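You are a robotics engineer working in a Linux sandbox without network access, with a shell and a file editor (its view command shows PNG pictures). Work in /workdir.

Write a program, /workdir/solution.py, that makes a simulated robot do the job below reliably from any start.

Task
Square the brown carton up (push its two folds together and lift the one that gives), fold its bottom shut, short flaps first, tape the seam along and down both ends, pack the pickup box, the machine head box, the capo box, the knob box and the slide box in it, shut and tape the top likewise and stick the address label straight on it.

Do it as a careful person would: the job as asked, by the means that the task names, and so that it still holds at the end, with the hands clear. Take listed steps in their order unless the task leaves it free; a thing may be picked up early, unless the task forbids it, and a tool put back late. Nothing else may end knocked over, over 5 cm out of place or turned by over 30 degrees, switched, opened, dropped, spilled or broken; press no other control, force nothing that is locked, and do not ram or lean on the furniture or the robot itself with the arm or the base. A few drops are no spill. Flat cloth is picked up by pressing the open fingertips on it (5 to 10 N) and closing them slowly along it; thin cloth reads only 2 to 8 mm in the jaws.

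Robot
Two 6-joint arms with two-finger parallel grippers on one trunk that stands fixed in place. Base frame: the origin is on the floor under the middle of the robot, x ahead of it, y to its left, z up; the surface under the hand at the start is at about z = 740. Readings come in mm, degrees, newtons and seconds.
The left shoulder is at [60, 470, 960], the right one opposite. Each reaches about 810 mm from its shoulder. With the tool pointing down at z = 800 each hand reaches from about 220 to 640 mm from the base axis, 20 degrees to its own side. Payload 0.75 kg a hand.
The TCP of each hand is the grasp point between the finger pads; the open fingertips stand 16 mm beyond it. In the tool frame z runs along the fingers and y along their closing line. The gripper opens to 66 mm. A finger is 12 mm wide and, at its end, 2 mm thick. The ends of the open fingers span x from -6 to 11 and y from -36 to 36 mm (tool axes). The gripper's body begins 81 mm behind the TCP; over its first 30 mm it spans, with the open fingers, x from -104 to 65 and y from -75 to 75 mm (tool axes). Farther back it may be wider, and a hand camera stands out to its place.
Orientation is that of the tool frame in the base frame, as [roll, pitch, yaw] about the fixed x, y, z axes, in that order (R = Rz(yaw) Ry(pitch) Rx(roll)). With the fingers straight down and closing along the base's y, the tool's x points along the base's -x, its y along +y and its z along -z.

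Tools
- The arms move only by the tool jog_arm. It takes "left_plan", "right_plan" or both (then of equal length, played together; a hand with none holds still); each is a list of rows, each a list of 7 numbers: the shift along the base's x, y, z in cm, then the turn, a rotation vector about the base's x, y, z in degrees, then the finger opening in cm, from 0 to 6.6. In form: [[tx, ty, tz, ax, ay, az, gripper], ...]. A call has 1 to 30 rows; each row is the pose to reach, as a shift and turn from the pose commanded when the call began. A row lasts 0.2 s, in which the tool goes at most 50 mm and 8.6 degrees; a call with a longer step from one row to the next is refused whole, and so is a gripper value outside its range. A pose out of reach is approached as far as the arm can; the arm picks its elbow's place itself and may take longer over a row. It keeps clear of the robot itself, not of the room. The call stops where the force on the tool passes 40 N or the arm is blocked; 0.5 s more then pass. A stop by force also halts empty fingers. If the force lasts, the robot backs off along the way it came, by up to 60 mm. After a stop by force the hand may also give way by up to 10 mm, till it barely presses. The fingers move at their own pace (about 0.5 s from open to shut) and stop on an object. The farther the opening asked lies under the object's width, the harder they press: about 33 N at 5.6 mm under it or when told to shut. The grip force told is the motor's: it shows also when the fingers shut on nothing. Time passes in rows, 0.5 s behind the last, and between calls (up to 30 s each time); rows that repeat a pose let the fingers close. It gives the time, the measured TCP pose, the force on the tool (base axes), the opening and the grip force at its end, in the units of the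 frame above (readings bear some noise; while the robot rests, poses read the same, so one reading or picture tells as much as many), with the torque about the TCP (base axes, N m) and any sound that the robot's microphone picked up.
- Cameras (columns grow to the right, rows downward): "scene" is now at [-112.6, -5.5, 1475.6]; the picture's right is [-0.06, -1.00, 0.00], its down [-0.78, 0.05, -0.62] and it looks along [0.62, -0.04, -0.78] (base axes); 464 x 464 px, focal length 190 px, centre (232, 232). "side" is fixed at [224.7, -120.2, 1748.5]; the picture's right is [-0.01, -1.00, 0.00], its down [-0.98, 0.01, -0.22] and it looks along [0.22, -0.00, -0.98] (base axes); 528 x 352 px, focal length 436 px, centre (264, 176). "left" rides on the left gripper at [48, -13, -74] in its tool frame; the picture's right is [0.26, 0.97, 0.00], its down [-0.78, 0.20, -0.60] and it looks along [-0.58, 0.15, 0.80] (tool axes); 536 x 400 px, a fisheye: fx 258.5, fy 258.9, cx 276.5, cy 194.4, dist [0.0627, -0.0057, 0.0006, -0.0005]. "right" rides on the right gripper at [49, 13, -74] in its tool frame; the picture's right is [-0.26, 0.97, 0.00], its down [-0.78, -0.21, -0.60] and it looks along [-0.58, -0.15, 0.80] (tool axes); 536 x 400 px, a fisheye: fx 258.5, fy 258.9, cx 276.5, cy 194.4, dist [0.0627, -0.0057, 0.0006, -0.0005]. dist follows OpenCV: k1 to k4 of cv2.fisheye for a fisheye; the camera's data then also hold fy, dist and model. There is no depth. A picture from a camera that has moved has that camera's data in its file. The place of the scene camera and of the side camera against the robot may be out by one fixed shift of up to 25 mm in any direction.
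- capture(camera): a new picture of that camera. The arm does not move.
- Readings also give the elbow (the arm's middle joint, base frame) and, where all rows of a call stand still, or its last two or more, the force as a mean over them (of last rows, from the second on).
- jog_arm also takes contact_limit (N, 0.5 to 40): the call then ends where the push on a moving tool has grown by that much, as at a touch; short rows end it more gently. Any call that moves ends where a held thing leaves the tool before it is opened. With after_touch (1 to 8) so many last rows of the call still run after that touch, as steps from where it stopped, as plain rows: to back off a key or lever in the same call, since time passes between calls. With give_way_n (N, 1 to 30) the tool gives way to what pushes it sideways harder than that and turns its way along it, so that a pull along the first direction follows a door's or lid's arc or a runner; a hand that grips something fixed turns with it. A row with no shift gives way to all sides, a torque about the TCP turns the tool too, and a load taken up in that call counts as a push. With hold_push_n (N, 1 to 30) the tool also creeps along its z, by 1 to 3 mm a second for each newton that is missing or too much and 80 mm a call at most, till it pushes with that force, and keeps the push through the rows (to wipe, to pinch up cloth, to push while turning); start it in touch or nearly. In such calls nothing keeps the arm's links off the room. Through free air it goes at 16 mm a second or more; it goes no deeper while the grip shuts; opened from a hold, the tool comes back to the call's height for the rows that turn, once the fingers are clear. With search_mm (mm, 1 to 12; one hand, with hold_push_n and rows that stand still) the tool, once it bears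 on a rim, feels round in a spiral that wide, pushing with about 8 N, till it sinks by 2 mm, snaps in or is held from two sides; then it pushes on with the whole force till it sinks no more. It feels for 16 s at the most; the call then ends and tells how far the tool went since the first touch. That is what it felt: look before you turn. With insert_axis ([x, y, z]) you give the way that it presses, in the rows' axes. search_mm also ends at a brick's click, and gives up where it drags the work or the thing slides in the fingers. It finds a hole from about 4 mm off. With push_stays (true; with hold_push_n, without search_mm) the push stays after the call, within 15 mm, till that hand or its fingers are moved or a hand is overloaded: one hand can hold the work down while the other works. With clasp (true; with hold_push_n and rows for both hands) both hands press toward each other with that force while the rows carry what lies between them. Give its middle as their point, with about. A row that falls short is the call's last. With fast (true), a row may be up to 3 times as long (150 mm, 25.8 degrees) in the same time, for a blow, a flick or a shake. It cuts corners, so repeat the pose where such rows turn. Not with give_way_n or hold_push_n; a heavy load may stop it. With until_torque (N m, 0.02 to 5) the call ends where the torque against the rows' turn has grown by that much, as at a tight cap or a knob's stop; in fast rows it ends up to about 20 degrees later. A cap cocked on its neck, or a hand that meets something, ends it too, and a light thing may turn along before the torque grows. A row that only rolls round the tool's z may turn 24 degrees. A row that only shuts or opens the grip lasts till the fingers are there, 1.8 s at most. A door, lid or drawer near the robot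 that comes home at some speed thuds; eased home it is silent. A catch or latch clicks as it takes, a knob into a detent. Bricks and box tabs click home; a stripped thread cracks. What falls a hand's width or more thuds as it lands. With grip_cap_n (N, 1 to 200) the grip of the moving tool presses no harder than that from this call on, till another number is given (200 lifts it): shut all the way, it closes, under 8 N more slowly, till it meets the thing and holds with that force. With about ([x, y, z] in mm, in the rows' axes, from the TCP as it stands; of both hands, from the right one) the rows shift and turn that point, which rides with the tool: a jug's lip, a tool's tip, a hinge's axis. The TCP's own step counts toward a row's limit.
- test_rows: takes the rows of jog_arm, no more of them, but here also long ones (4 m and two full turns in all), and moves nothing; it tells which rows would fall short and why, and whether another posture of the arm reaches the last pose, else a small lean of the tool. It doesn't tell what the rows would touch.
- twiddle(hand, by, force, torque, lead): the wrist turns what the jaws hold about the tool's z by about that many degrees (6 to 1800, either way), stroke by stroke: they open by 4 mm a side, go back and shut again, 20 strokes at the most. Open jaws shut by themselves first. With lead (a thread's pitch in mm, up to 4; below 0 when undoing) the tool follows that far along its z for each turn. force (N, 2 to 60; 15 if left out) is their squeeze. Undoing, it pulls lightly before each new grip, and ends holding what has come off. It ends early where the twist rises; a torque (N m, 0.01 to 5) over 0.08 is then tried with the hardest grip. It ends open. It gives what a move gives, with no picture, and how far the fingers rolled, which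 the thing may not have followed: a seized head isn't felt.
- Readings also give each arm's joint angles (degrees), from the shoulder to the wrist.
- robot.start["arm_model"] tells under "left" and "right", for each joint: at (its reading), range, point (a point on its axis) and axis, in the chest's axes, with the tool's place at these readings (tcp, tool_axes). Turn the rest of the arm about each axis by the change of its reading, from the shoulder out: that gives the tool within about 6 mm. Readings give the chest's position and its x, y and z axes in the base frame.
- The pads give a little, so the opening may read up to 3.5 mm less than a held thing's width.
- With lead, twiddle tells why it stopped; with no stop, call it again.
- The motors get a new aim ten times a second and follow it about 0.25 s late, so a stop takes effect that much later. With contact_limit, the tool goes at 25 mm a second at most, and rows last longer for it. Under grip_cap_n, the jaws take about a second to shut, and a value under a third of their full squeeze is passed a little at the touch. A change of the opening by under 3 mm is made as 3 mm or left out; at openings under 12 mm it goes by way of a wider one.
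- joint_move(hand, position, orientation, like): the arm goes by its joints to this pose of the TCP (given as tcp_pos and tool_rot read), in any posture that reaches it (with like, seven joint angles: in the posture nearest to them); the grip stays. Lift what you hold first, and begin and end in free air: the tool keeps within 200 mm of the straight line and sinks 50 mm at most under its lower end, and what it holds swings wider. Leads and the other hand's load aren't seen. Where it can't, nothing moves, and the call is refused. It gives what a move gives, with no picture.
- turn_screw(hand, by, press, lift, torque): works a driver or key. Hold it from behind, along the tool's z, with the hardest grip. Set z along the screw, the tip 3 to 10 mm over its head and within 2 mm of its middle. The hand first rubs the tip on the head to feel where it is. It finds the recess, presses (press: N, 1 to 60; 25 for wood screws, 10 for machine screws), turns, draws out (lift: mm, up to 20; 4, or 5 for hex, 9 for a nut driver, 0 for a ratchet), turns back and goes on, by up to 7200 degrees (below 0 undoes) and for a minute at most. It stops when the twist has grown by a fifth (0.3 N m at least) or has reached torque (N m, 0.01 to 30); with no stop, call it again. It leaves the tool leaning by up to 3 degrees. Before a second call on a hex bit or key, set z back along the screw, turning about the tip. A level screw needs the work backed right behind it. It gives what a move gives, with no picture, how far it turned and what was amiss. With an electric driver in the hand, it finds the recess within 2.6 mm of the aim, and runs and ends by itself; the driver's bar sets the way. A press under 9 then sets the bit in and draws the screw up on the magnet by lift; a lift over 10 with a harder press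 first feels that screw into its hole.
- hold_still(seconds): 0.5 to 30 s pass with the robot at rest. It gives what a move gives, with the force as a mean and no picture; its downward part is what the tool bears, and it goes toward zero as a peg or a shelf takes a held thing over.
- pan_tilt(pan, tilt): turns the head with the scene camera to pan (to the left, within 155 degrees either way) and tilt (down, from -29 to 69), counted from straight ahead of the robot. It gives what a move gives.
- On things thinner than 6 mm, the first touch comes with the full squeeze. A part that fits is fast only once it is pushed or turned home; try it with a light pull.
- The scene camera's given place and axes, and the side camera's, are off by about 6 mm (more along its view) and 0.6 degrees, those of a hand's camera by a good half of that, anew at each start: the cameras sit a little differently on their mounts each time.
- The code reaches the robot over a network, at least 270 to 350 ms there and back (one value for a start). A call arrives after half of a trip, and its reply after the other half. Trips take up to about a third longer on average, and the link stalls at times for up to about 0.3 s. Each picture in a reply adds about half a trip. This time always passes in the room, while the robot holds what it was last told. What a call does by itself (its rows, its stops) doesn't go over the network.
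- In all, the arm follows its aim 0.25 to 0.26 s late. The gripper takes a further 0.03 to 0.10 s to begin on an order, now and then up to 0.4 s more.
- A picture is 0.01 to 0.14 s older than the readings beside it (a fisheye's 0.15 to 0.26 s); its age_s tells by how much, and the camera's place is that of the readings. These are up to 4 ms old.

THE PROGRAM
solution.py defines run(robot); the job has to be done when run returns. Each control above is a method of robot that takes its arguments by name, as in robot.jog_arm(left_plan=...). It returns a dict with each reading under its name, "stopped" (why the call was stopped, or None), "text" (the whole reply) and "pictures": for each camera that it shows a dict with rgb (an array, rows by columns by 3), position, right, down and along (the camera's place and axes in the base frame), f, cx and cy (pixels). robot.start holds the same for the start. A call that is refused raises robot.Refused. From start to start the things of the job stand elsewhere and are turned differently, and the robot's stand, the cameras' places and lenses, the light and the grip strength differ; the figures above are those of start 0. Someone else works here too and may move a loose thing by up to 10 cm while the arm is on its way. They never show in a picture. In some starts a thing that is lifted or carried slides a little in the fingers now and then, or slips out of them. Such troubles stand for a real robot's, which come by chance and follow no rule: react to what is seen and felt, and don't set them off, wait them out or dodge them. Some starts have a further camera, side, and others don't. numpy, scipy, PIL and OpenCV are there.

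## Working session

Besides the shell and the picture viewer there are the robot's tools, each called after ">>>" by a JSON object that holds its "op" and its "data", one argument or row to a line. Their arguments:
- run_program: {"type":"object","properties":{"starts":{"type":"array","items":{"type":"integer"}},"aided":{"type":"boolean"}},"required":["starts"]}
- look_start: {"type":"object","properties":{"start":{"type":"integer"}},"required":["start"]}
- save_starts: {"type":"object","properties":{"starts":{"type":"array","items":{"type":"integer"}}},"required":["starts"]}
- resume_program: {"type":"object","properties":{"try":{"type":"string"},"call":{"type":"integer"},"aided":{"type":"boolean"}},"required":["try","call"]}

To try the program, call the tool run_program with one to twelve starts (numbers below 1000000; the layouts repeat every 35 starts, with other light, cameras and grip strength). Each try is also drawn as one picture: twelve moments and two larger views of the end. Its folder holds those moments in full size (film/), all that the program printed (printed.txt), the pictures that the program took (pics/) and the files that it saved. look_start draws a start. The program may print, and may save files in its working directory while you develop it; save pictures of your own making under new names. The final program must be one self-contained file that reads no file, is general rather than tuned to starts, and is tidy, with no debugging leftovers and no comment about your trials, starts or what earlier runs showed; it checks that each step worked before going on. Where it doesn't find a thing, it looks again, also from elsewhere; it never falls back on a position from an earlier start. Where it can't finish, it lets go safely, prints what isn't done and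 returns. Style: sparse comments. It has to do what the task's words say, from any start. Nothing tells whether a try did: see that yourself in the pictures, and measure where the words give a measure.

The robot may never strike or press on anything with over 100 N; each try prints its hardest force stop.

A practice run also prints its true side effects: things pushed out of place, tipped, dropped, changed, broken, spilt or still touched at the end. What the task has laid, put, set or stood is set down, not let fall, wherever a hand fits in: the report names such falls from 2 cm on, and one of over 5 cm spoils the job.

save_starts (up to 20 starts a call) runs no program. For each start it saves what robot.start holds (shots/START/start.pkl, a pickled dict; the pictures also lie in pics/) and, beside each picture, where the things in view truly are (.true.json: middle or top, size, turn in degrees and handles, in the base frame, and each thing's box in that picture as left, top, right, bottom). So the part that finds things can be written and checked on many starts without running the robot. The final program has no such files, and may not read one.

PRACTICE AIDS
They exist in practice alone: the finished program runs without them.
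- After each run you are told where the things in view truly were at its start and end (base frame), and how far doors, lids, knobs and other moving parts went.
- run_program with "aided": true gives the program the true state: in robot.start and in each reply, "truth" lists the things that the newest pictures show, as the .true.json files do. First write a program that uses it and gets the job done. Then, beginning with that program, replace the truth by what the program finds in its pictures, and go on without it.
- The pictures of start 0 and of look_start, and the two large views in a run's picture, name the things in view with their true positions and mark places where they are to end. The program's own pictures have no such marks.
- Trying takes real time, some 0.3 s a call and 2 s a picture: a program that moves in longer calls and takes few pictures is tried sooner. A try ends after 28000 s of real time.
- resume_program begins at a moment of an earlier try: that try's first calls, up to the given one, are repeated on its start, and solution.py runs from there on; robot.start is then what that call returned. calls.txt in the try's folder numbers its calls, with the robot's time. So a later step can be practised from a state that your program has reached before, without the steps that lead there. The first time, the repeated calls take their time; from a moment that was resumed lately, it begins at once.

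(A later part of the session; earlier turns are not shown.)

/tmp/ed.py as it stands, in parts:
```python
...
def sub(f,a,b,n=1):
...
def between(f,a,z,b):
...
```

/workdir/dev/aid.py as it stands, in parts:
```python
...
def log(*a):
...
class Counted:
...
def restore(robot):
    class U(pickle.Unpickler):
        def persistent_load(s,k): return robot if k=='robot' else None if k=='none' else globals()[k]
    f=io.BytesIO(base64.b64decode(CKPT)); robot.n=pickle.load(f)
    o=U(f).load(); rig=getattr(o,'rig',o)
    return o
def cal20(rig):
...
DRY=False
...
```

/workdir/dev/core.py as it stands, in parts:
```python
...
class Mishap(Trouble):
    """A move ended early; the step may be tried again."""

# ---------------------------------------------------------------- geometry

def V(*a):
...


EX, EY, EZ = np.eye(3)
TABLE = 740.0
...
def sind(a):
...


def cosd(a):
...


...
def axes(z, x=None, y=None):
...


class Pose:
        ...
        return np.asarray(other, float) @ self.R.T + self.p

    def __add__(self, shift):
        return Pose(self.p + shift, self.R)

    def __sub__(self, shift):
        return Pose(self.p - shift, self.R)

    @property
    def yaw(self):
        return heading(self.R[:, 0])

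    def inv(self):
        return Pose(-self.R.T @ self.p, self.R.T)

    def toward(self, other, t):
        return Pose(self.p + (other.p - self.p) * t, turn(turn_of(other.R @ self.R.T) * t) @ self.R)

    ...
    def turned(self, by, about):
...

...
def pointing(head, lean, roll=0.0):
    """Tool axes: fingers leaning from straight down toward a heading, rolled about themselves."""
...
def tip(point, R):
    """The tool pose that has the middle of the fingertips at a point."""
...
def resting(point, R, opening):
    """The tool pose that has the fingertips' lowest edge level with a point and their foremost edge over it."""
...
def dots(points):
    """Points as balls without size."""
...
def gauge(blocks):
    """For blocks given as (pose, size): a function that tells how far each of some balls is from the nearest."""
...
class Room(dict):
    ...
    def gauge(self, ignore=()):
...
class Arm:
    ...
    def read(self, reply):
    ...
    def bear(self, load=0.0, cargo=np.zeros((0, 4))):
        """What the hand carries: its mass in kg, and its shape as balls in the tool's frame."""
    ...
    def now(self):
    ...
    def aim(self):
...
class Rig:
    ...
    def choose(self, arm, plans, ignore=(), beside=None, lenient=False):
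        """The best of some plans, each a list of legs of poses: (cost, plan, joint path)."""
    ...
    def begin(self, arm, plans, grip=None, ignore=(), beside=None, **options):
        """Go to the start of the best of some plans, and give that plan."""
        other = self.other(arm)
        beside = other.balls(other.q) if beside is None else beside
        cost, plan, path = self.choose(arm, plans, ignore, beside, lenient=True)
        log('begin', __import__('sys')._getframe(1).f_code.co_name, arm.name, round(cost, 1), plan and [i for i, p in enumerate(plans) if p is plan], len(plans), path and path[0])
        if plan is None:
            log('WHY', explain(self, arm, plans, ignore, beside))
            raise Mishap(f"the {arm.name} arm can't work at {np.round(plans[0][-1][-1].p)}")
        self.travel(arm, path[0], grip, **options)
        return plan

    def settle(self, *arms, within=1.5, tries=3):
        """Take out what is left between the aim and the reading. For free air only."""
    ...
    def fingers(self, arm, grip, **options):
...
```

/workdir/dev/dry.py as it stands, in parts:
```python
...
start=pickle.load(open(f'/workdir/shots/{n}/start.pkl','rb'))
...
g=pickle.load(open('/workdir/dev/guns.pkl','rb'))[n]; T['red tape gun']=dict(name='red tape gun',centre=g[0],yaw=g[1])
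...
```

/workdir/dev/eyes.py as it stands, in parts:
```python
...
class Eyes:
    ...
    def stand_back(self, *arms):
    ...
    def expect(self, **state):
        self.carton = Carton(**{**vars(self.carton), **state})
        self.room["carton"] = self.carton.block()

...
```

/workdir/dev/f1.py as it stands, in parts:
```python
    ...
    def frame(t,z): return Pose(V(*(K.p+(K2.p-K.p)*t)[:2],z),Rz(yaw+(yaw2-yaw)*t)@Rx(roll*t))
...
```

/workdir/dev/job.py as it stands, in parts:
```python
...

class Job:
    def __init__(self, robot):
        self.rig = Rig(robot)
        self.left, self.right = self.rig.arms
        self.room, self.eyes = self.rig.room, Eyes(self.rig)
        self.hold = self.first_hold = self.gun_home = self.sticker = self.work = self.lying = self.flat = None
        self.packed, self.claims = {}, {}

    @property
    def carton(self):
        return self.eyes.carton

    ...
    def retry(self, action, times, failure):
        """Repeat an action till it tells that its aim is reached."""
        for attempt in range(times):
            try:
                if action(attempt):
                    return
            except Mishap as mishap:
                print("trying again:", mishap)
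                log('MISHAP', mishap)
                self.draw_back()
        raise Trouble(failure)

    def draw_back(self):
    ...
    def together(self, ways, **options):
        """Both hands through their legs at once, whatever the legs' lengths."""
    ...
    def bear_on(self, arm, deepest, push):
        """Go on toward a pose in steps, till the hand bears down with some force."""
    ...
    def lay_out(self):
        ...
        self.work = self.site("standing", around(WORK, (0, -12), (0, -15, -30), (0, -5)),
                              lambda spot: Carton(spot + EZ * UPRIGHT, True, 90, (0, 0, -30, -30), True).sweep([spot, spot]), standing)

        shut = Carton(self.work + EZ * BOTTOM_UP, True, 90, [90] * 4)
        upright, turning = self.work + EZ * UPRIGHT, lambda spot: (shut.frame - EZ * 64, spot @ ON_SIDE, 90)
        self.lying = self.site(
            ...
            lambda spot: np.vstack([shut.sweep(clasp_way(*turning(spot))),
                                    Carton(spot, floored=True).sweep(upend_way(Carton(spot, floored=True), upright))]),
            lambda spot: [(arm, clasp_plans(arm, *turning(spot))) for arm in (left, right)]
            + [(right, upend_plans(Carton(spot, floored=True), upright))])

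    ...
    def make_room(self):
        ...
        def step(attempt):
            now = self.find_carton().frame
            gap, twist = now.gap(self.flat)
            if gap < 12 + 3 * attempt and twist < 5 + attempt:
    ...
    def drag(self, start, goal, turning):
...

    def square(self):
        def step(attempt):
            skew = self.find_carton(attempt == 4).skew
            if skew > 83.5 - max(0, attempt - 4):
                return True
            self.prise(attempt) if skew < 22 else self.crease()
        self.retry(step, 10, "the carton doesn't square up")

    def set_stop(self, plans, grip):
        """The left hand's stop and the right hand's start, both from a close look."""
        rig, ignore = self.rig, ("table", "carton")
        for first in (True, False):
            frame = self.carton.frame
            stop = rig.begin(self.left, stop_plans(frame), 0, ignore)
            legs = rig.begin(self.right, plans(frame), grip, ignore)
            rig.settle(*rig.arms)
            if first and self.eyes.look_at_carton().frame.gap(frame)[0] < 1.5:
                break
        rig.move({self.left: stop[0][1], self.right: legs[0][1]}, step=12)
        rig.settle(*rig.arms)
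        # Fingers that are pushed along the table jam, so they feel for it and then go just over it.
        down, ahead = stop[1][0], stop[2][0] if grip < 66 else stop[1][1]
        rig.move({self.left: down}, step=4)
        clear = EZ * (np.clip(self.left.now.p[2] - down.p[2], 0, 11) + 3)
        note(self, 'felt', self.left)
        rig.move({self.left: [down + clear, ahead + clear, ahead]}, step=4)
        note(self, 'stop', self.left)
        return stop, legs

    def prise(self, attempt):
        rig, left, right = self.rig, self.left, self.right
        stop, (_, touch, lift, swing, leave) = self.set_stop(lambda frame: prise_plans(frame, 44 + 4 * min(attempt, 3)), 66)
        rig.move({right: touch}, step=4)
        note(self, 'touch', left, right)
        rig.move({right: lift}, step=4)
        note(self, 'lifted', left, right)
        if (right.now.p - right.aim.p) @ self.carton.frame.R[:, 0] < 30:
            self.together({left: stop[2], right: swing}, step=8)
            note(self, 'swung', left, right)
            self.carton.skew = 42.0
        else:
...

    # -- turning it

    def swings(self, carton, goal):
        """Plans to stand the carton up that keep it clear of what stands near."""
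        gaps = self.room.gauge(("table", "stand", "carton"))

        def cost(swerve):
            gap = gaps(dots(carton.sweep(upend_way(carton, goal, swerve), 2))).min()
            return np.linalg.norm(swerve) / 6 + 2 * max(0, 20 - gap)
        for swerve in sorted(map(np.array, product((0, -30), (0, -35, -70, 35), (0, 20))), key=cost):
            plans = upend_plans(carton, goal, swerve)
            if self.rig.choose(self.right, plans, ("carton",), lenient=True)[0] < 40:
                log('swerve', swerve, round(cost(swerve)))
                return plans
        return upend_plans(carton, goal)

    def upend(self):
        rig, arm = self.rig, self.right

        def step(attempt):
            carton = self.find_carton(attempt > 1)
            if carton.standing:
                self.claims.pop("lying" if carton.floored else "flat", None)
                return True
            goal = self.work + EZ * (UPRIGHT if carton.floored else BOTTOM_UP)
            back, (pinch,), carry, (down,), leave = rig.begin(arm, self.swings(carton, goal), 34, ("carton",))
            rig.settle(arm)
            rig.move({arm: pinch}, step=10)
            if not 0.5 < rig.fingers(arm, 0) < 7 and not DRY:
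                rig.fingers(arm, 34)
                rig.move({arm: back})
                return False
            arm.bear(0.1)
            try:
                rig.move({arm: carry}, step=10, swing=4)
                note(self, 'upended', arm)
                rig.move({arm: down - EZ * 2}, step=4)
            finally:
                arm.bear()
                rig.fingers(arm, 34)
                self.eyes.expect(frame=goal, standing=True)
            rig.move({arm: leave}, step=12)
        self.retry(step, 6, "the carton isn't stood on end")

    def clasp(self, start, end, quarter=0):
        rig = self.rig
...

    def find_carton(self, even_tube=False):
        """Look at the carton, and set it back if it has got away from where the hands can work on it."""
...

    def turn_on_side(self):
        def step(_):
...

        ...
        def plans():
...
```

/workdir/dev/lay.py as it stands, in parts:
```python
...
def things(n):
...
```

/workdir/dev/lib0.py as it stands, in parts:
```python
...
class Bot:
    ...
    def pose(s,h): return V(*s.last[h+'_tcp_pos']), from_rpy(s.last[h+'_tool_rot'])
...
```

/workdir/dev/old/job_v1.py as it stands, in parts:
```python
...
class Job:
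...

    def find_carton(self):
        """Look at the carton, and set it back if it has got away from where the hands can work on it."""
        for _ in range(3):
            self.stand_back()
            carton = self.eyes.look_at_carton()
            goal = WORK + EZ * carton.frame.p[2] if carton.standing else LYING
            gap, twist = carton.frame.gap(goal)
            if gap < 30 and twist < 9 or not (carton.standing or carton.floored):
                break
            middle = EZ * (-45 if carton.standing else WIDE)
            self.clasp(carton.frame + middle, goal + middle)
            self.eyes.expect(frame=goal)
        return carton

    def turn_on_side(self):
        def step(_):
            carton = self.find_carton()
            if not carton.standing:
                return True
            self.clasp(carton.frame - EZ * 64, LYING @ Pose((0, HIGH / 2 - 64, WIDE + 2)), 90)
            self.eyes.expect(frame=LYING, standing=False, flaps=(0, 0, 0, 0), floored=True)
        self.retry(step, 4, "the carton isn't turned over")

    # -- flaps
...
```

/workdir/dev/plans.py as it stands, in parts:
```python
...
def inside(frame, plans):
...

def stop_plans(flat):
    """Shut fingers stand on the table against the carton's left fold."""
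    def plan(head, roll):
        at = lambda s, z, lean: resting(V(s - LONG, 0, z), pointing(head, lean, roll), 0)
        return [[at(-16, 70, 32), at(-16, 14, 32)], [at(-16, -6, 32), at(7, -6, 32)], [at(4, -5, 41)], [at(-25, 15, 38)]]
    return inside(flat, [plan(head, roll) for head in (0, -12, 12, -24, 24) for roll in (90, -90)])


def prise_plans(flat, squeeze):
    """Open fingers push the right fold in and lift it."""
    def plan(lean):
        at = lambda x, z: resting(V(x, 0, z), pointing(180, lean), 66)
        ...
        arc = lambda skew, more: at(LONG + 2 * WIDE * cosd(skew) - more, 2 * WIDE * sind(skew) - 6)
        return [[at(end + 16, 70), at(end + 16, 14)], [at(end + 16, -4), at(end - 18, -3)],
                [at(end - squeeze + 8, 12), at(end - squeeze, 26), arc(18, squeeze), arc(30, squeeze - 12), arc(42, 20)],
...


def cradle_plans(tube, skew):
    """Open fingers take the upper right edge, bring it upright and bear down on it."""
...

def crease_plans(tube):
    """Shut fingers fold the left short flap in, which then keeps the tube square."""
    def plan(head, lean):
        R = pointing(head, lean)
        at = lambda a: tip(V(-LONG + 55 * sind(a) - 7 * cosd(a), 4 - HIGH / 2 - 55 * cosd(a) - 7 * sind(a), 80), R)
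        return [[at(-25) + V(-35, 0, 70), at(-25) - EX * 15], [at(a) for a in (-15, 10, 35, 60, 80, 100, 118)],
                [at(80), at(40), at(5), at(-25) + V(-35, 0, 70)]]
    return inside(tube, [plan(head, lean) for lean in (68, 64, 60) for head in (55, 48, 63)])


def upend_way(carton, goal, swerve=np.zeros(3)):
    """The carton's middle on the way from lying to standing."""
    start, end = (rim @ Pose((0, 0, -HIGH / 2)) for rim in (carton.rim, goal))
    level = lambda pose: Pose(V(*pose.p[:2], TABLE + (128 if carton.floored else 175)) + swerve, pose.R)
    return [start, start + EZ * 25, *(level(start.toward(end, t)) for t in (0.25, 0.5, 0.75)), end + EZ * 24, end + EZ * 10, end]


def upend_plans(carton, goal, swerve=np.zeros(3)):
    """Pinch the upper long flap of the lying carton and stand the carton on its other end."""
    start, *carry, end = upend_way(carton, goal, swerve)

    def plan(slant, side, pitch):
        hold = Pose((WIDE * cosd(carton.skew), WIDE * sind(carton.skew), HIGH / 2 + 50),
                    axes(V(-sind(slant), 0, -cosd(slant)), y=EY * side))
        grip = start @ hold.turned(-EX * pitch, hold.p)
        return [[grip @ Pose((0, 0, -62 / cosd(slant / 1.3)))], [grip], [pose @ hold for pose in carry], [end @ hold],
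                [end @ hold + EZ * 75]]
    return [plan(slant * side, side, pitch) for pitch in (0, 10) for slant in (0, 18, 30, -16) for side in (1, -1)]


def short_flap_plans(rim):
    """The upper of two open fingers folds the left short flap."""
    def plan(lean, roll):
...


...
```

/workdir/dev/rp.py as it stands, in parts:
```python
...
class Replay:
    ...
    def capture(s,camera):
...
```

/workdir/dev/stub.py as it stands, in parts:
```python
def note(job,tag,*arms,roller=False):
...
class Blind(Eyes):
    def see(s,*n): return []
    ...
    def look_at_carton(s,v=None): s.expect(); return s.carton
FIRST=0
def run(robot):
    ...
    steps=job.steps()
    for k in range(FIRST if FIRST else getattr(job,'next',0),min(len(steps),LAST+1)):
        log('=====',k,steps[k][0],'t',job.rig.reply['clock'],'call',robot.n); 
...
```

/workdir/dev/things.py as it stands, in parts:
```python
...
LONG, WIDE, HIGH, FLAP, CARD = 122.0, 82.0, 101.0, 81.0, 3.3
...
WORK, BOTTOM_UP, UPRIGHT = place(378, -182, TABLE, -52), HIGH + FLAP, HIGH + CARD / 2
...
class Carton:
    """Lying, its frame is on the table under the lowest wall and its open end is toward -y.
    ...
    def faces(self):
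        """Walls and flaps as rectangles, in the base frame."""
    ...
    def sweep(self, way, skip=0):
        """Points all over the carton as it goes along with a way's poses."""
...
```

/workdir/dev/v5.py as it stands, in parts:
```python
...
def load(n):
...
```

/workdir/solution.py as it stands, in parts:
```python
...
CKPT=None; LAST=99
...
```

View /workdir/v/a.png

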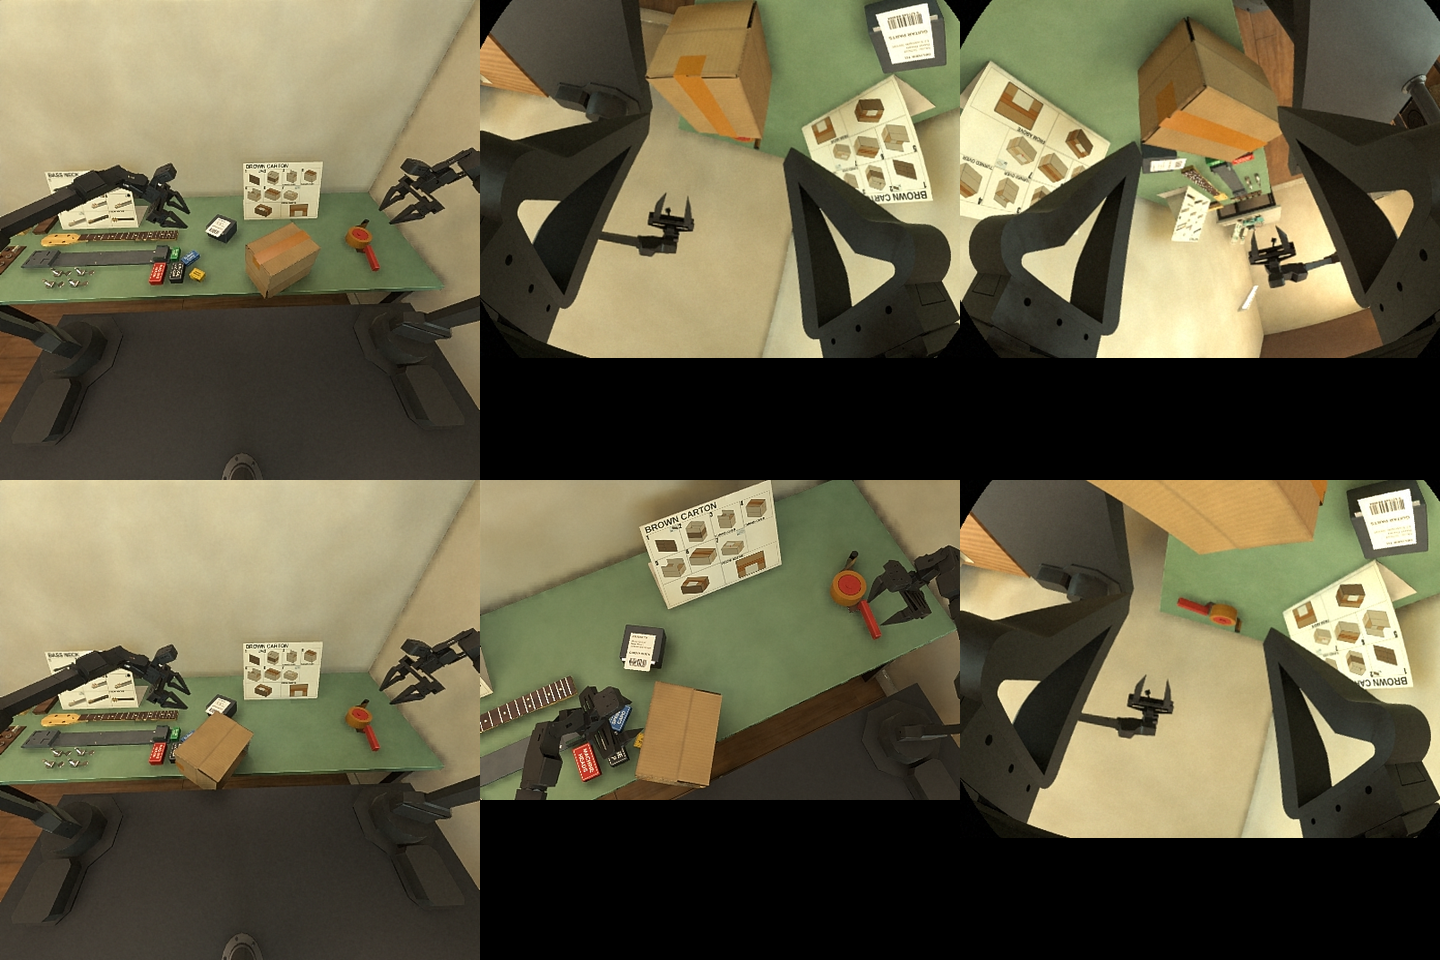

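```bash
cd /workdir; cat > dev/mk.sh <<'E'
#!/bin/bash
# mk.sh [-c ckpt.pkl,ckpt.pkl] [-l last | -l +count] files...
cd /workdir/dev; CK=None; LAST=99
if [ "$1" = "-c" ]; then CK="["; for f in ${2//,/ }; do CK="$CK'$(base64 -w0 /workdir/$f)',"; python3 -c "import pickle;print('$f: resume at call',pickle.load(open('/workdir/$f','rb')))"; done; CK="$CK]"; shift; shift; fi
if [ "$1" = "-l" ]; then LAST=$2; shift; shift; fi
(cat core.py aid.py; echo "CKPT=$CK; LAST='$LAST'"; cat things.py sight.py eyes.py plans.py job.py "$@") > ../solution.py; python3 -m py_compile ../solution.py; cp ../solution.py /tmp/dry/
E
cat > /tmp/e.py <<'E'
exec(open('/tmp/ed.py').read())
sub('/workdir/dev/aid.py',"""    f=io.BytesIO(base64.b64decode(CKPT)); robot.n=pickle.load(f)
    o=U(f).load(); rig=getattr(o,'rig',o)
    return o""","""    got=[]
    for c in CKPT if isinstance(CKPT,list) else [CKPT]:
        f=io.BytesIO(base64.b64decode(c)); got.append((pickle.load(f),U(f).load()))
    robot.n,o=min(got,key=lambda g:abs(g[1].rig.reply['clock']-robot.start.get('clock',0)))
    return o""")
sub('/workdir/dev/stub.py',"""    for k in range(FIRST if FIRST else getattr(job,'next',0),min(len(steps),LAST+1)):""","""    first=FIRST if FIRST else getattr(job,'next',0)
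    for k in range(first,min(len(steps),int(LAST)+(first if LAST[0]=='+' else 1))):""")
E
cat /tmp/ed.py; python3 /tmp/e.py; cat dev/dry.py | head -30; cat dev/da.sh dev/dbg.py
```

```text
import sys
def sub(f,a,b,n=1):
    s=open('/workdir/dev/'+f).read()
    if s.count(a)<1: print('MISSING',f,a[:60]); return
    if s.count(a)>n: print('MANY',f,s.count(a),a[:60]); return
    open('/workdir/dev/'+f,'w').write(s.replace(a,b))
def between(f,a,z,b):
    s=open('/workdir/dev/'+f).read(); i=s.index(a); j=s.index(z,i+len(a)) if z else len(s)
    open('/workdir/dev/'+f,'w').write(s[:i]+b+s[j:])
# dry run of solution.py against a kinematic mock: dry.py [start] 
import sys,os,pickle,json,runpy,numpy as np
from scipy.spatial.transform import Rotation
n=int(sys.argv[1]) if len(sys.argv)>1 else 20
D=f'/tmp/dry/{n}'; os.makedirs(D,exist_ok=True); os.chdir(D)
if os.path.exists('log.txt'): os.remove('log.txt')
M=runpy.run_path('/tmp/dry/solution.py'); G=M['run'].__globals__
G['DRY']=True
start=pickle.load(open(f'/workdir/shots/{n}/start.pkl','rb'))
T={}
for c in start['pictures']:
    for t in json.load(open(f'/workdir/shots/{n}/pics/000_{c}.true.json'))['things']: T[t['name']]=t
g=pickle.load(open('/workdir/dev/guns.pkl','rb'))[n]; T['red tape gun']=dict(name='red tape gun',centre=g[0],yaw=g[1])
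start['truth']=list(T.values())
class Refused(Exception): pass
class Mock:
    Refused=Refused
    def __init__(s):
        s.start=start; s.last=dict(start); s.arms={h:G['Arm'](h,start) for h in ('left','right')}
        if G.get('CKPT'):
            o=G['restore'](G['Counted'](s)); rig=getattr(o,'rig',o); s.arms={a.name:a for a in rig.arms}; s.last=dict(rig.reply); s.start=s.last
        for a in s.arms.values(): a.cargo=np.zeros((0,4)); a.offset=np.zeros(6); a.shift=np.zeros(3)
    def out(s):
        r=dict(s.last); r['stopped']=None; r['text']=''; r['pictures']={}; return r
    def set(s,a,pose,near):
        q=a.ik(pose,near)
        if q is None: q=near
        a.way=np.clip(a.way+(q-a.__dict__.get('qc',q))/0.15,-1,1); a.qc=q
        a.sent=pose; a.q=q; q=q-a.lead(q,a.way); p=a.fk(q)
        s.last[a.name+'_joint angles']=np.insert(q,2,0).tolist(); s.last[a.name+'_tcp_pos']=p.p.tolist(); s.last[a.name+'_tool_rot']=Rotation.from_matrix(p.R).as_euler('xyz',degrees=True).tolist()
#!/bin/bash
# dry-run many layouts, two at a time
cd /workdir/dev; export OMP_NUM_THREADS=1 OPENBLAS_NUM_THREADS=1
echo ${@:-$(seq 0 34)} | tr ' ' '\n' | xargs -P2 -I{} sh -c 'python3 dry.py {} > /tmp/dry/{}.out 2>&1; echo {} $(grep -c relocate /tmp/dry/{}/log.txt) $(grep "^site" /tmp/dry/{}/log.txt | sed "s/site \(.\)[a-z]*/\1/; s/740\. *//; s/\.[0-9]*//g") $(grep "trying again" /tmp/dry/{}.out | sort | uniq -c | cut -c1-90) $(tail -1 /tmp/dry/{}.out | sed "s/<run_path>.//" | cut -c1-100)'
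# run dry.py n, then on failure exec a snippet with the failing frames' locals
import sys,traceback
code=sys.argv[2]; sys.argv=sys.argv[:2]; NS={}
try: exec(open('/workdir/dev/dry.py').read(),NS)
except Exception as e:
    L=dict(NS['G']); tb=e.__traceback__
    while tb:
        if 'solution' in tb.tb_frame.f_code.co_filename: L.update(tb.tb_frame.f_locals)
        tb=tb.tb_next
    print('FAILED',e); exec(code,L)Traceback (most recent call last):
  File "/tmp/e.py", line 2, in <module>
    sub('/workdir/dev/aid.py',"""    f=io.BytesIO(base64.b64decode(CKPT)); robot.n=pickle.load(f)
    ~~~^^^^^^^^^^^^^^^^^^^^^^^^^^^^^^^^^^^^^^^^^^^^^^^^^^^^^^^^^^^^^^^^^^^^^^^^^^^^^^^^^^^^^^^^^^
        o=U(f).load(); rig=getattr(o,'rig',o)
        ^^^^^^^^^^^^^^^^^^^^^^^^^^^^^^^^^^^^^
    ...<3 lines>...
        robot.n,o=min(got,key=lambda g:abs(g[1].rig.reply['clock']-robot.start.get('clock',0)))
        ^^^^^^^^^^^^^^^^^^^^^^^^^^^^^^^^^^^^^^^^^^^^^^^^^^^^^^^^^^^^^^^^^^^^^^^^^^^^^^^^^^^^^^^
        return o""")
        ^^^^^^^^^^^^
  File "<string>", line 3, in sub
FileNotFoundError: [Errno 2] No such file or directory: '/workdir/dev//workdir/dev/aid.py'
```

```bash
cd /workdir; sed -i "s#/workdir/dev/##" /tmp/e.py; python3 /tmp/e.py; cp dev/job.py /tmp/job082.py; cp dev/plans.py /tmp/plans082.py; cat > /tmp/e.py <<'E'
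exec(open('/tmp/ed.py').read())
between('plans.py','def stop_plans','def prise_plans','''def stop_plans(flat):
    """Shut fingers stand on the table against the carton's left fold."""
    def plan(y, lean, head, roll):
        at = lambda s, z, lean: resting(V(s - LONG, y, z), pointing(head, lean, roll), 0)
        return [[at(-16, 70, lean), at(-16, 14, lean)], [at(-16, -6, lean), at(7, -6, lean)], [at(4, -5, 41)],
                [at(-25, 15, 38), at(-25, 75, 38)]]
    return inside(flat, [plan(y, lean, head, roll) for y, lean in ((-8, 32), (-8, 41), (-22, 41))
                         for head in (0, 12, 24, -12, -24) for roll in (90, -90)])


''')
sub('plans.py',"[at(end + 16, -4), at(end - 18, -3)],","[at(end + 16, -4), at(end - 18, -4)],")
between('plans.py','def crease_plans','def short_flap_plans','''def crease_plans(tube):
    """Shut fingers fold the left short flap in, which then keeps the tube square. They slide down it, which steadies the tube."""
    def plan(head, lean):
        R = pointing(head, lean)
        at = lambda a, r=55, z=92: tip(V(-LONG + r * sind(a) - 7 * cosd(a), 4 - HIGH / 2 - r * cosd(a) - 7 * sind(a), z), R)
        fold = [at(-15), at(10), at(35), at(60, 57, 88), at(80, 62, 80), at(100, 66, 72), at(116, 68, 66)]
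        return [[at(-25) + V(-35, 0, 60), at(-25) - EX * 15], fold, [at(80, 62, 80), at(40), at(5), at(-25) + V(-35, 0, 60)]]
    return inside(tube, [plan(head, lean) for lean in (68, 64, 60) for head in (55, 48, 63)])


def swing_way(carton, goal, swerve=np.zeros(3)):
    """The carton's middle on its way, just clear of the table, till its rim is at a goal."""
    start, end = (rim @ Pose((0, 0, -HIGH / 2)) for rim in (carton.rim, goal))
    corners = start.inv() @ carton.faces().reshape(-1, 3)
    level = lambda pose: Pose(V(*pose.p[:2], TABLE + 17 - (corners @ pose.R[2]).min()) + swerve, pose.R)
    return [start, start + EZ * 25, *(level(start.toward(end, t)) for t in (0.25, 0.5, 0.75)), end + EZ * 24, end + EZ * 10, end]


def swing_plans(carton, goal, swerve=np.zeros(3)):
    """Pinch the carton's upper or far long flap and carry it by that."""
    start, *carry, end = swing_way(carton, goal, swerve)

    def plan(slant, side, pitch):
        hold = Pose((WIDE * cosd(carton.skew), WIDE * sind(carton.skew), HIGH / 2 + 50),
                    axes(V(-sind(slant), 0, -cosd(slant)), y=EY * side))
        grip = start @ hold.turned(-EX * pitch, hold.p)
        return [[grip @ Pose((0, 0, -62 / cosd(slant / 1.3)))], [grip], [pose @ hold for pose in carry], [end @ hold],
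                [end @ (hold + EZ * 75)]]
    return [plan(slant * side, side, pitch) for pitch in (0, 10) for slant in (0, 18, 30, -16) for side in (1, -1)]


''')
s=open('/workdir/dev/job.py').read().replace('upend_way','swing_way').replace('upend_plans','swing_plans'); open('/workdir/dev/job.py','w').write(s)
between('job.py','    def square(self):','    # -- turning it','''    def square(self):
        def step(attempt):
            skew = self.find_carton().skew
            if skew > 82 - max(0, attempt - 1):
                return True
            stop = self.set_stop()
            if skew < 22:
                self.prise(stop, attempt)
            self.crease(stop)
        self.retry(step, 9, "the carton doesn't square up")

    def approach(self, arm, plans, grip):
        """Go to the start of some plans, look at the carton from there and correct the start."""
        self.rig.begin(arm, plans(self.carton), grip, ("table", "carton"))
        self.rig.settle(arm)
        return self.rig.begin(arm, plans(self.eyes.look_at_carton()), grip, ("table", "carton"))

    def skim(self, arm, near, down, ahead):
        """Fingers that are pushed along the table jam, so they feel for it and then go just over it."""
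        self.rig.move({arm: near}, step=12)
        self.rig.settle(arm)
        self.rig.move({arm: down}, step=4)
        clear = EZ * (np.clip(arm.now.p[2] - down.p[2], 0, 11) + 2.5)
        note(self, 'felt', arm)
        self.rig.move({arm: [down + clear, ahead + clear]}, step=4)
        return clear

    def set_stop(self):
        near, (down, ahead), (upright,), leave = self.approach(self.left, lambda tube: stop_plans(tube.frame), 0)
        ahead = ahead if self.carton.skew < 22 else upright
        self.skim(self.left, near[1], down, ahead)
        self.rig.move({self.left: ahead}, step=4)
        note(self, 'stop', self.left)
        return upright, leave

    def prise(self, stop, attempt):
        rig, left, right = self.rig, self.left, self.right
        near, touch, lift, swing, leave = self.approach(right, lambda tube: prise_plans(tube.frame, 38 + 4 * min(attempt, 3)), 66)
        self.skim(right, near[1], *touch)
        note(self, 'touch', left, right)
        rig.move({right: lift}, step=4)
        note(self, 'lifted', left, right)
        if (right.now.p - right.aim.p) @ self.carton.frame.R[:, 0] > 30:
            rig.move({right: lift[::-1] + [near[1]]}, step=10)
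            raise Mishap("the fold doesn't lift")
        self.together({left: [stop[0]], right: swing}, step=8)
        note(self, 'swung', left, right)
        self.eyes.expect(skew=30)
        rig.move({right: leave + [leave[-1] + EZ * 40]}, step=10)

    def crease(self, stop):
        rig, left, right = self.rig, self.left, self.right
        near, cradle, (firm,), leave = self.approach(right, lambda tube: cradle_plans(tube.frame, tube.skew), 45)
        if self.carton.skew < 20:
            raise Mishap("the carton has fallen flat")
        rig.move({right: near[1]}, step=12)
        rig.settle(right)
        rig.move({right: cradle}, step=6)
        note(self, 'arc', left, right)
        self.bear_on(right, firm, 19)
        note(self, 'cradled', left, right)
        rig.move({left: stop[1]}, step=10)
        self.eyes.expect(skew=90)
        near, fold, back = self.approach(left, lambda tube: crease_plans(tube.frame), 0)
        if abs(self.carton.skew - 90) < 12:
            self.bear_on(right, firm + self.carton.frame.R[:, 0] * np.clip(2.5 * (self.carton.skew - 91), -10, 10), 27)
            note(self, 'firm', right)
            rig.move({left: near + fold}, step=8)
            note(self, 'creased', left, right)
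            rig.move({left: back}, step=12)
            self.eyes.expect(skew=85, flaps=(48, 0, 0, 0))
        rig.move({right: leave}, step=5)

''')
between('job.py','    def swings(self','    def clasp(self','''    def swings(self, carton, goal):
        """Plans to carry the carton by a flap that keep it clear of what stands near, if there are any."""
        gaps = self.room.gauge(("table", "stand", "carton"))

        def cost(swerve):
            gap = gaps(dots(carton.sweep(swing_way(carton, goal, swerve), 2))).min()
            return np.linalg.norm(swerve) / 6 + 2 * max(0, 20 - gap)
        swerves = sorted(map(np.array, product((0, -30), (0, -35, -70, 35), (0, 20))), key=cost)
        for limit, swerve in product((40, np.inf), swerves):
            plans = swing_plans(carton, goal, swerve)
            if self.rig.choose(self.right, plans, ("carton",), lenient=True)[0] < limit:
                log('swerve', swerve, round(cost(swerve)))
                return plans
        return None

    def swing(self, carton, goal):
        """Carry the carton by a flap till it is as a goal has it. False where the arm can't."""
        rig, arm, plans = self.rig, self.right, self.swings(carton, goal.rim)
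        if not plans:
            return False
        back, (pinch,), carry, (down,), leave = rig.begin(arm, plans, 34, ("carton",))
        rig.settle(arm)
        rig.move({arm: pinch}, step=10)
        if not 0.5 < rig.fingers(arm, 0) < 7 and not DRY:
            rig.fingers(arm, 34)
            rig.move({arm: back})
            raise Mishap("the flap isn't gripped")
        arm.bear(0.1)
        try:
            rig.move({arm: carry}, step=10, swing=4)
            note(self, 'upended', arm)
            rig.move({arm: down - EZ * 2}, step=4)
        finally:
            arm.bear()
            rig.fingers(arm, 34)
            self.eyes.expect(**vars(goal))
        rig.move({arm: leave}, step=12)
        return True

    def upend(self):
        def step(_):
            carton = self.find_carton()
            if carton.standing:
                self.claims.pop("lying" if carton.floored else "flat", None)
                return True
            rim = self.work + EZ * (UPRIGHT if carton.floored else BOTTOM_UP)
            if not self.swing(carton, carton.but(frame=rim, standing=True)):
                raise Awkward("the right arm can't stand the carton up from there")
        self.retry(step, 6, "the carton isn't stood on end")

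''')
between('job.py','    def find_carton(self','    def turn_on_side','''    def find_carton(self):
        """Look at the carton, and set it back if it has got away from where the hands can work on it."""
        for _ in range(3):
            self.eyes.stand_back()
            views = self.eyes.see()
            carton = self.eyes.look_at_carton(views)
            if self.claims:
                self.clear(views)
            goal = self.work + EZ * (carton.frame.p[2] - TABLE) if carton.standing else self.lying if carton.floored else self.flat
            slack = (8, 3) if self.awkward else (30, 9) if carton.standing else (np.inf, np.inf)
            self.awkward = False
            if np.all(np.less(carton.frame.gap(goal), slack)):
                break
            limp = not carton.floored and carton.flaps[:2].min() < 70
            if carton.skew < 65 and not carton.standing:
                self.drag(carton.frame, goal, carton.frame.gap(goal)[1] > 4)
            elif not (limp and self.swing(carton, carton.but(frame=goal))):
                middle = EZ * (-45 if carton.standing else WIDE)
                self.clasp(carton.frame + middle, goal + middle)
                self.eyes.expect(frame=goal)
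        return carton

''')
sub('job.py',"""                log('MISHAP', mishap)
                self.draw_back()
        raise""","""                log('MISHAP', mishap)
                self.awkward = isinstance(mishap, Awkward)
                self.draw_back()
        raise""")
sub('job.py',"""class Job:
""","""class Job:
    awkward = False

""")
sub('job.py',"self.find_carton().frame\n            gap","self.find_carton().frame\n            gap")
sub('core.py','''# ---------------------------------------------------------------- geometry''','''class Awkward(Mishap):
    """An arm can't work where a thing now is."""


# ---------------------------------------------------------------- geometry''')
sub('core.py','''raise Mishap(f"the {arm.name} arm can't work at''','''raise Awkward(f"the {arm.name} arm can't work at''')
sub('things.py','''    @property
    def rim(self):''','''    def but(self, **state):
        return Carton(**{**vars(self), **state})

    @property
    def rim(self):''')
sub('eyes.py',"self.carton = Carton(**{**vars(self.carton), **state})","self.carton = self.carton.but(**state)")
E
python3 /tmp/e.py; cat > dev/x1.py <<'E'
_move=Rig.move
def move(rig,ways,**kw):
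    who=__import__('sys')._getframe(1)
    if who.f_code.co_name=='crease' and kw.get('step')==8:
        job=who.f_locals['self']
        for k,p in enumerate(ways[rig.left]):
            _move(rig,{rig.left:p},**kw)
            if k>2: note(job,f' c{k}',*rig.arms)
        if not DRY: job.eyes.see(); log('pic',rig.robot.n)
        return
    _move(rig,ways,**kw)
    if who.f_code.co_name=='clasp' and not DRY and len(ways)==2 and kw.get('step') in (6,4,8):
        rig.robot.capture(camera='left'); rig.robot.capture(camera='scene'); log('pic',rig.robot.n)
Rig.move=move
E
dev/mk.sh stub.py; dev/da.sh 3 26; dev/mk.sh -c runs/082_start3/ck_2.pkl,runs/082_start13/ck_6.pkl -l +1 stub.py x1.py
```

```text
26 13 s 15 [ 378 -182 ] -52 42 l 34 [ 422 -200 ] -66 28 f 60 [ 370 -265 ] -96 15 dry ok, clock 1403
3 11 s 16 [ 378 -182 ] -52 80 l 24 [ 422 -170 ] -66 40 f 34 [ 370 -220 ] -96 30 dry ok, clock 1346
runs/082_start3/ck_2.pkl: resume at call 245
runs/082_start13/ck_6.pkl: resume at call 583
```

>>> {"op": "resume_program", "data": {
  "try": "082_start3",
  "call": 245,
  "aided": true
}}

```text
start 3: the program ran to its end; ended at 1276 s after 410 calls; force stops 0; side effects: none; picture: runs/083_start3/film.png
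truly, at the start (base frame, mm): brown carton middle [428.0, -295.0, 742.0], turned -90.0 degrees; pickup box middle [332.0, 25.0, 759.0], turned -36.0 degrees; brown carton inside top [384.0, -295.0, 823.0], turned -90.0 degrees; machine head box middle [425.0, 101.0, 756.0], turned 89.0 degrees; capo box middle [350.0, -109.0, 753.0], turned -120.0 degrees; knob box middle [346.0, 160.0, 754.0], turned 94.0 degrees; slide box middle [463.0, -110.0, 756.0], turned 166.0 degrees; address label middle [527.0, 24.0, 815.0], turned -93.0 degrees; label feeder middle [553.0, 22.0, 777.0], turned -93.0 degrees; brown carton left wall middle [428.0, -255.0, 748.0], turned to 2.0 degrees (shut 90.0, open 0.0); brown carton left bottom flap middle [340.0, -256.0, 748.0], turned to 0.0 degrees (shut 90.0, open 0.0); brown carton front bottom flap middle [337.0, -296.0, 742.0], turned to 0.0 degrees (shut 90.0, open 0.0); brown carton back wall middle [429.0, -455.0, 751.0], turned to 178.0 degrees (shut 90.0, open 0.0); brown carton back bottom flap middle [338.0, -456.0, 751.0], turned to 0.0 degrees (shut 90.0, open 0.0); brown carton left top flap middle [515.0, -254.0, 748.0], turned to 0.0 degrees (shut 90.0, open 0.0); brown carton front top flap middle [519.0, -294.0, 742.0], turned to 0.0 degrees (shut 90.0, open 0.0)
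truly, at the end (base frame, mm): brown carton middle [434.0, -208.0, 743.0], turned -106.0 degrees; pickup box middle [374.0, 355.0, 759.0], turned 180.0 degrees; machine head box middle [371.0, 267.0, 756.0], turned 0.0 degrees; capo box middle [432.0, 190.0, 753.0], turned -30.0 degrees; knob box middle [346.0, 160.0, 754.0], turned 94.0 degrees; slide box middle [417.0, 115.0, 756.0], turned 1.0 degrees; address label middle [527.0, 23.0, 815.0], turned -93.0 degrees; brown carton right wall middle [401.0, -332.0, 824.0], turned to 85.2 degrees (shut 90.0, open 0.0); brown carton left bottom flap middle [389.0, -107.0, 823.0], turned to 50.5 degrees (shut 90.0, open 0.0); brown carton right top flap middle [485.0, -355.0, 822.0], turned to -0.0 degrees (shut 90.0, open 0.0); brown carton right bottom flap middle [317.0, -308.0, 825.0], turned to 0.0 degrees (shut 90.0, open 0.0); brown carton back wall middle [433.0, -221.0, 906.0], turned to 94.8 degrees (shut 90.0, open 0.0); brown carton left wall middle [467.0, -97.0, 824.0], turned to 85.2 degrees (shut 90.0, open 0.0); brown carton back top flap middle [521.0, -246.0, 904.0], turned to 0.0 degrees (shut 90.0, open 0.0); brown carton back bottom flap middle [346.0, -196.0, 906.0], turned to 1.5 degrees (shut 90.0, open 0.0); label feeder middle [553.0, 22.0, 777.0], turned -93.0 degrees
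truly, parts that move: brown carton left wall turns from 90 (shut) to 0 (open) degrees: 2 at the start, 2 to 92 on the way, 85.2 at the end; brown carton left bottom flap turns from 90 (shut) to 0 (open) degrees: 0 at the start, 0 to 91.7 on the way, 50.5 at the end; brown carton front bottom flap turns from 90 (shut) to 0 (open) degrees: 0 at the start, 0 to 0.1 on the way, 0.1 at the end; brown carton back wall turns from 90 (shut) to 0 (open) degrees: 178 at the start, 88.1 to 178 on the way, 94.8 at the end; brown carton back bottom flap turns from 90 (shut) to 0 (open) degrees: 0 at the start, 0 to 2.5 on the way, 1.5 at the end; brown carton left top flap turns from 90 (shut) to 0 (open) degrees: 0 at the start, 0 to 0 on the way, 0 at the end; brown carton front top flap turns from 90 (shut) to 0 (open) degrees: 0 at the start, 0 to 0.5 on the way, 0.5 at the end; brown carton back top flap turns from 90 (shut) to 0 (open) degrees: 0 at the start, 0 to 0 on the way, 0 at the end
trying again: the carton has fallen flat
trying again: the carton has fallen flat
trying again: the carton has fallen flat
trying again: the carton has fallen flat
trying again: the carton has fallen flat
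trying again: the carton has fallen flat
trying again: the carton has fallen flat
trying again: the left arm can't work at [ 460. -103.  829.]
TROUBLE 2 the carton doesn't square up
```

>>> {"op": "resume_program", "data": {
  "try": "082_start13",
  "call": 583,
  "aided": true
}}

```text
start 13: the program ran to its end; ended at 1219 s after 76 calls; force stops 0; side effects: none; picture: runs/084_start13/film.png
truly, at the start (base frame, mm): pickup box middle [351.0, 77.0, 759.0], turned -50.0 degrees; brown carton inside top [425.0, -235.0, 823.0], turned -80.0 degrees; machine head box middle [483.0, 89.0, 756.0], turned 179.0 degrees; capo box middle [464.0, 222.0, 753.0], turned -45.0 degrees; knob box middle [445.0, -37.0, 754.0], turned 57.0 degrees; slide box middle [669.0, -123.0, 756.0], turned -25.0 degrees; address label middle [609.0, 91.0, 815.0], turned -121.0 degrees; brown carton front bottom flap middle [379.0, -242.0, 742.0], turned to 0.0 degrees (shut 90.0, open 0.0); brown carton left bottom flap middle [376.0, -202.0, 748.0], turned to 0.0 degrees (shut 90.0, open 0.0); brown carton back bottom flap middle [406.0, -400.0, 751.0], turned to 0.0 degrees (shut 90.0, open 0.0); brown carton left wall middle [462.0, -187.0, 748.0], turned to 2.0 degrees (shut 90.0, open 0.0); brown carton back wall middle [496.0, -385.0, 751.0], turned to 178.0 degrees (shut 90.0, open 0.0); brown carton front top flap middle [559.0, -212.0, 742.0], turned to 0.0 degrees (shut 90.0, open 0.0); brown carton left top flap middle [548.0, -173.0, 748.0], turned to 0.0 degrees (shut 90.0, open 0.0); brown carton back top flap middle [586.0, -369.0, 751.0], turned to 0.0 degrees (shut 90.0, open 0.0); red tape gun middle [506.0, -615.0, 769.0], turned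 -9.0 degrees
truly, at the end (base frame, mm): brown carton middle [409.0, -172.0, 905.0], turned -53.0 degrees; pickup box middle [382.0, 266.0, 759.0], turned -180.0 degrees; brown carton inside top [444.0, -144.0, 824.0], turned -53.0 degrees; machine head box middle [381.0, 352.0, 756.0], turned 179.0 degrees; capo box middle [464.0, 222.0, 753.0], turned -45.0 degrees; knob box middle [366.0, 176.0, 754.0], turned 55.0 degrees; slide box middle [488.0, 296.0, 756.0], turned -180.0 degrees; address label middle [609.0, 91.0, 815.0], turned -121.0 degrees; brown carton front top flap middle [336.0, -227.0, 905.0], turned to 0.8 degrees (shut 90.0, open 0.0); brown carton right top flap middle [415.0, -324.0, 824.0], turned to -0.0 degrees (shut 90.0, open 0.0); brown carton right wall middle [484.0, -271.0, 824.0], turned to 88.0 degrees (shut 90.0, open 0.0); brown carton left wall middle [336.0, -77.0, 823.0], turned to 88.0 degrees (shut 90.0, open 0.0); brown carton front bottom flap middle [449.0, -141.0, 865.0], turned to 89.8 degrees (shut 90.0, open 0.0); brown carton right bottom flap middle [497.0, -210.0, 822.0], turned to 89.7 degrees (shut 90.0, open 0.0); brown carton left bottom flap middle [398.0, -81.0, 825.0], turned to 89.7 degrees (shut 90.0, open 0.0); brown carton back top flap middle [339.0, -231.0, 743.0], turned to 1.1 degrees (shut 90.0, open 0.0)
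truly, parts that move: brown carton front bottom flap turns from 90 (shut) to 0 (open) degrees: 0 at the start, -4.6 to 90.3 on the way, 89.8 at the end; brown carton left bottom flap turns from 90 (shut) to 0 (open) degrees: 0 at the start, 0 to 91.2 on the way, 89.7 at the end; brown carton back bottom flap turns from 90 (shut) to 0 (open) degrees: 0 at the start, -12.9 to 90.3 on the way, 89.7 at the end; brown carton left wall turns from 90 (shut) to 0 (open) degrees: 2 at the start, 2 to 93 on the way, 88 at the end; brown carton back wall turns from 90 (shut) to 0 (open) degrees: 178 at the start, 87 to 178 on the way, 92 at the end; brown carton front top flap turns from 90 (shut) to 0 (open) degrees: 0 at the start, 0 to 7.4 on the way, 0.8 at the end; brown carton left top flap turns from 90 (shut) to 0 (open) degrees: 0 at the start, 0 to 1.4 on the way, 1.4 at the end; brown carton back top flap turns from 90 (shut) to 0 (open) degrees: 0 at the start, 0 to 4.9 on the way, 1.1 at the end
trying again: the carton isn't to be seen
trying again: the carton isn't to be seen
trying again: the carton isn't to be seen
trying again: the carton isn't to be seen
trying again: the carton isn't to be seen
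TROUBLE 6 the carton isn't turned over
```

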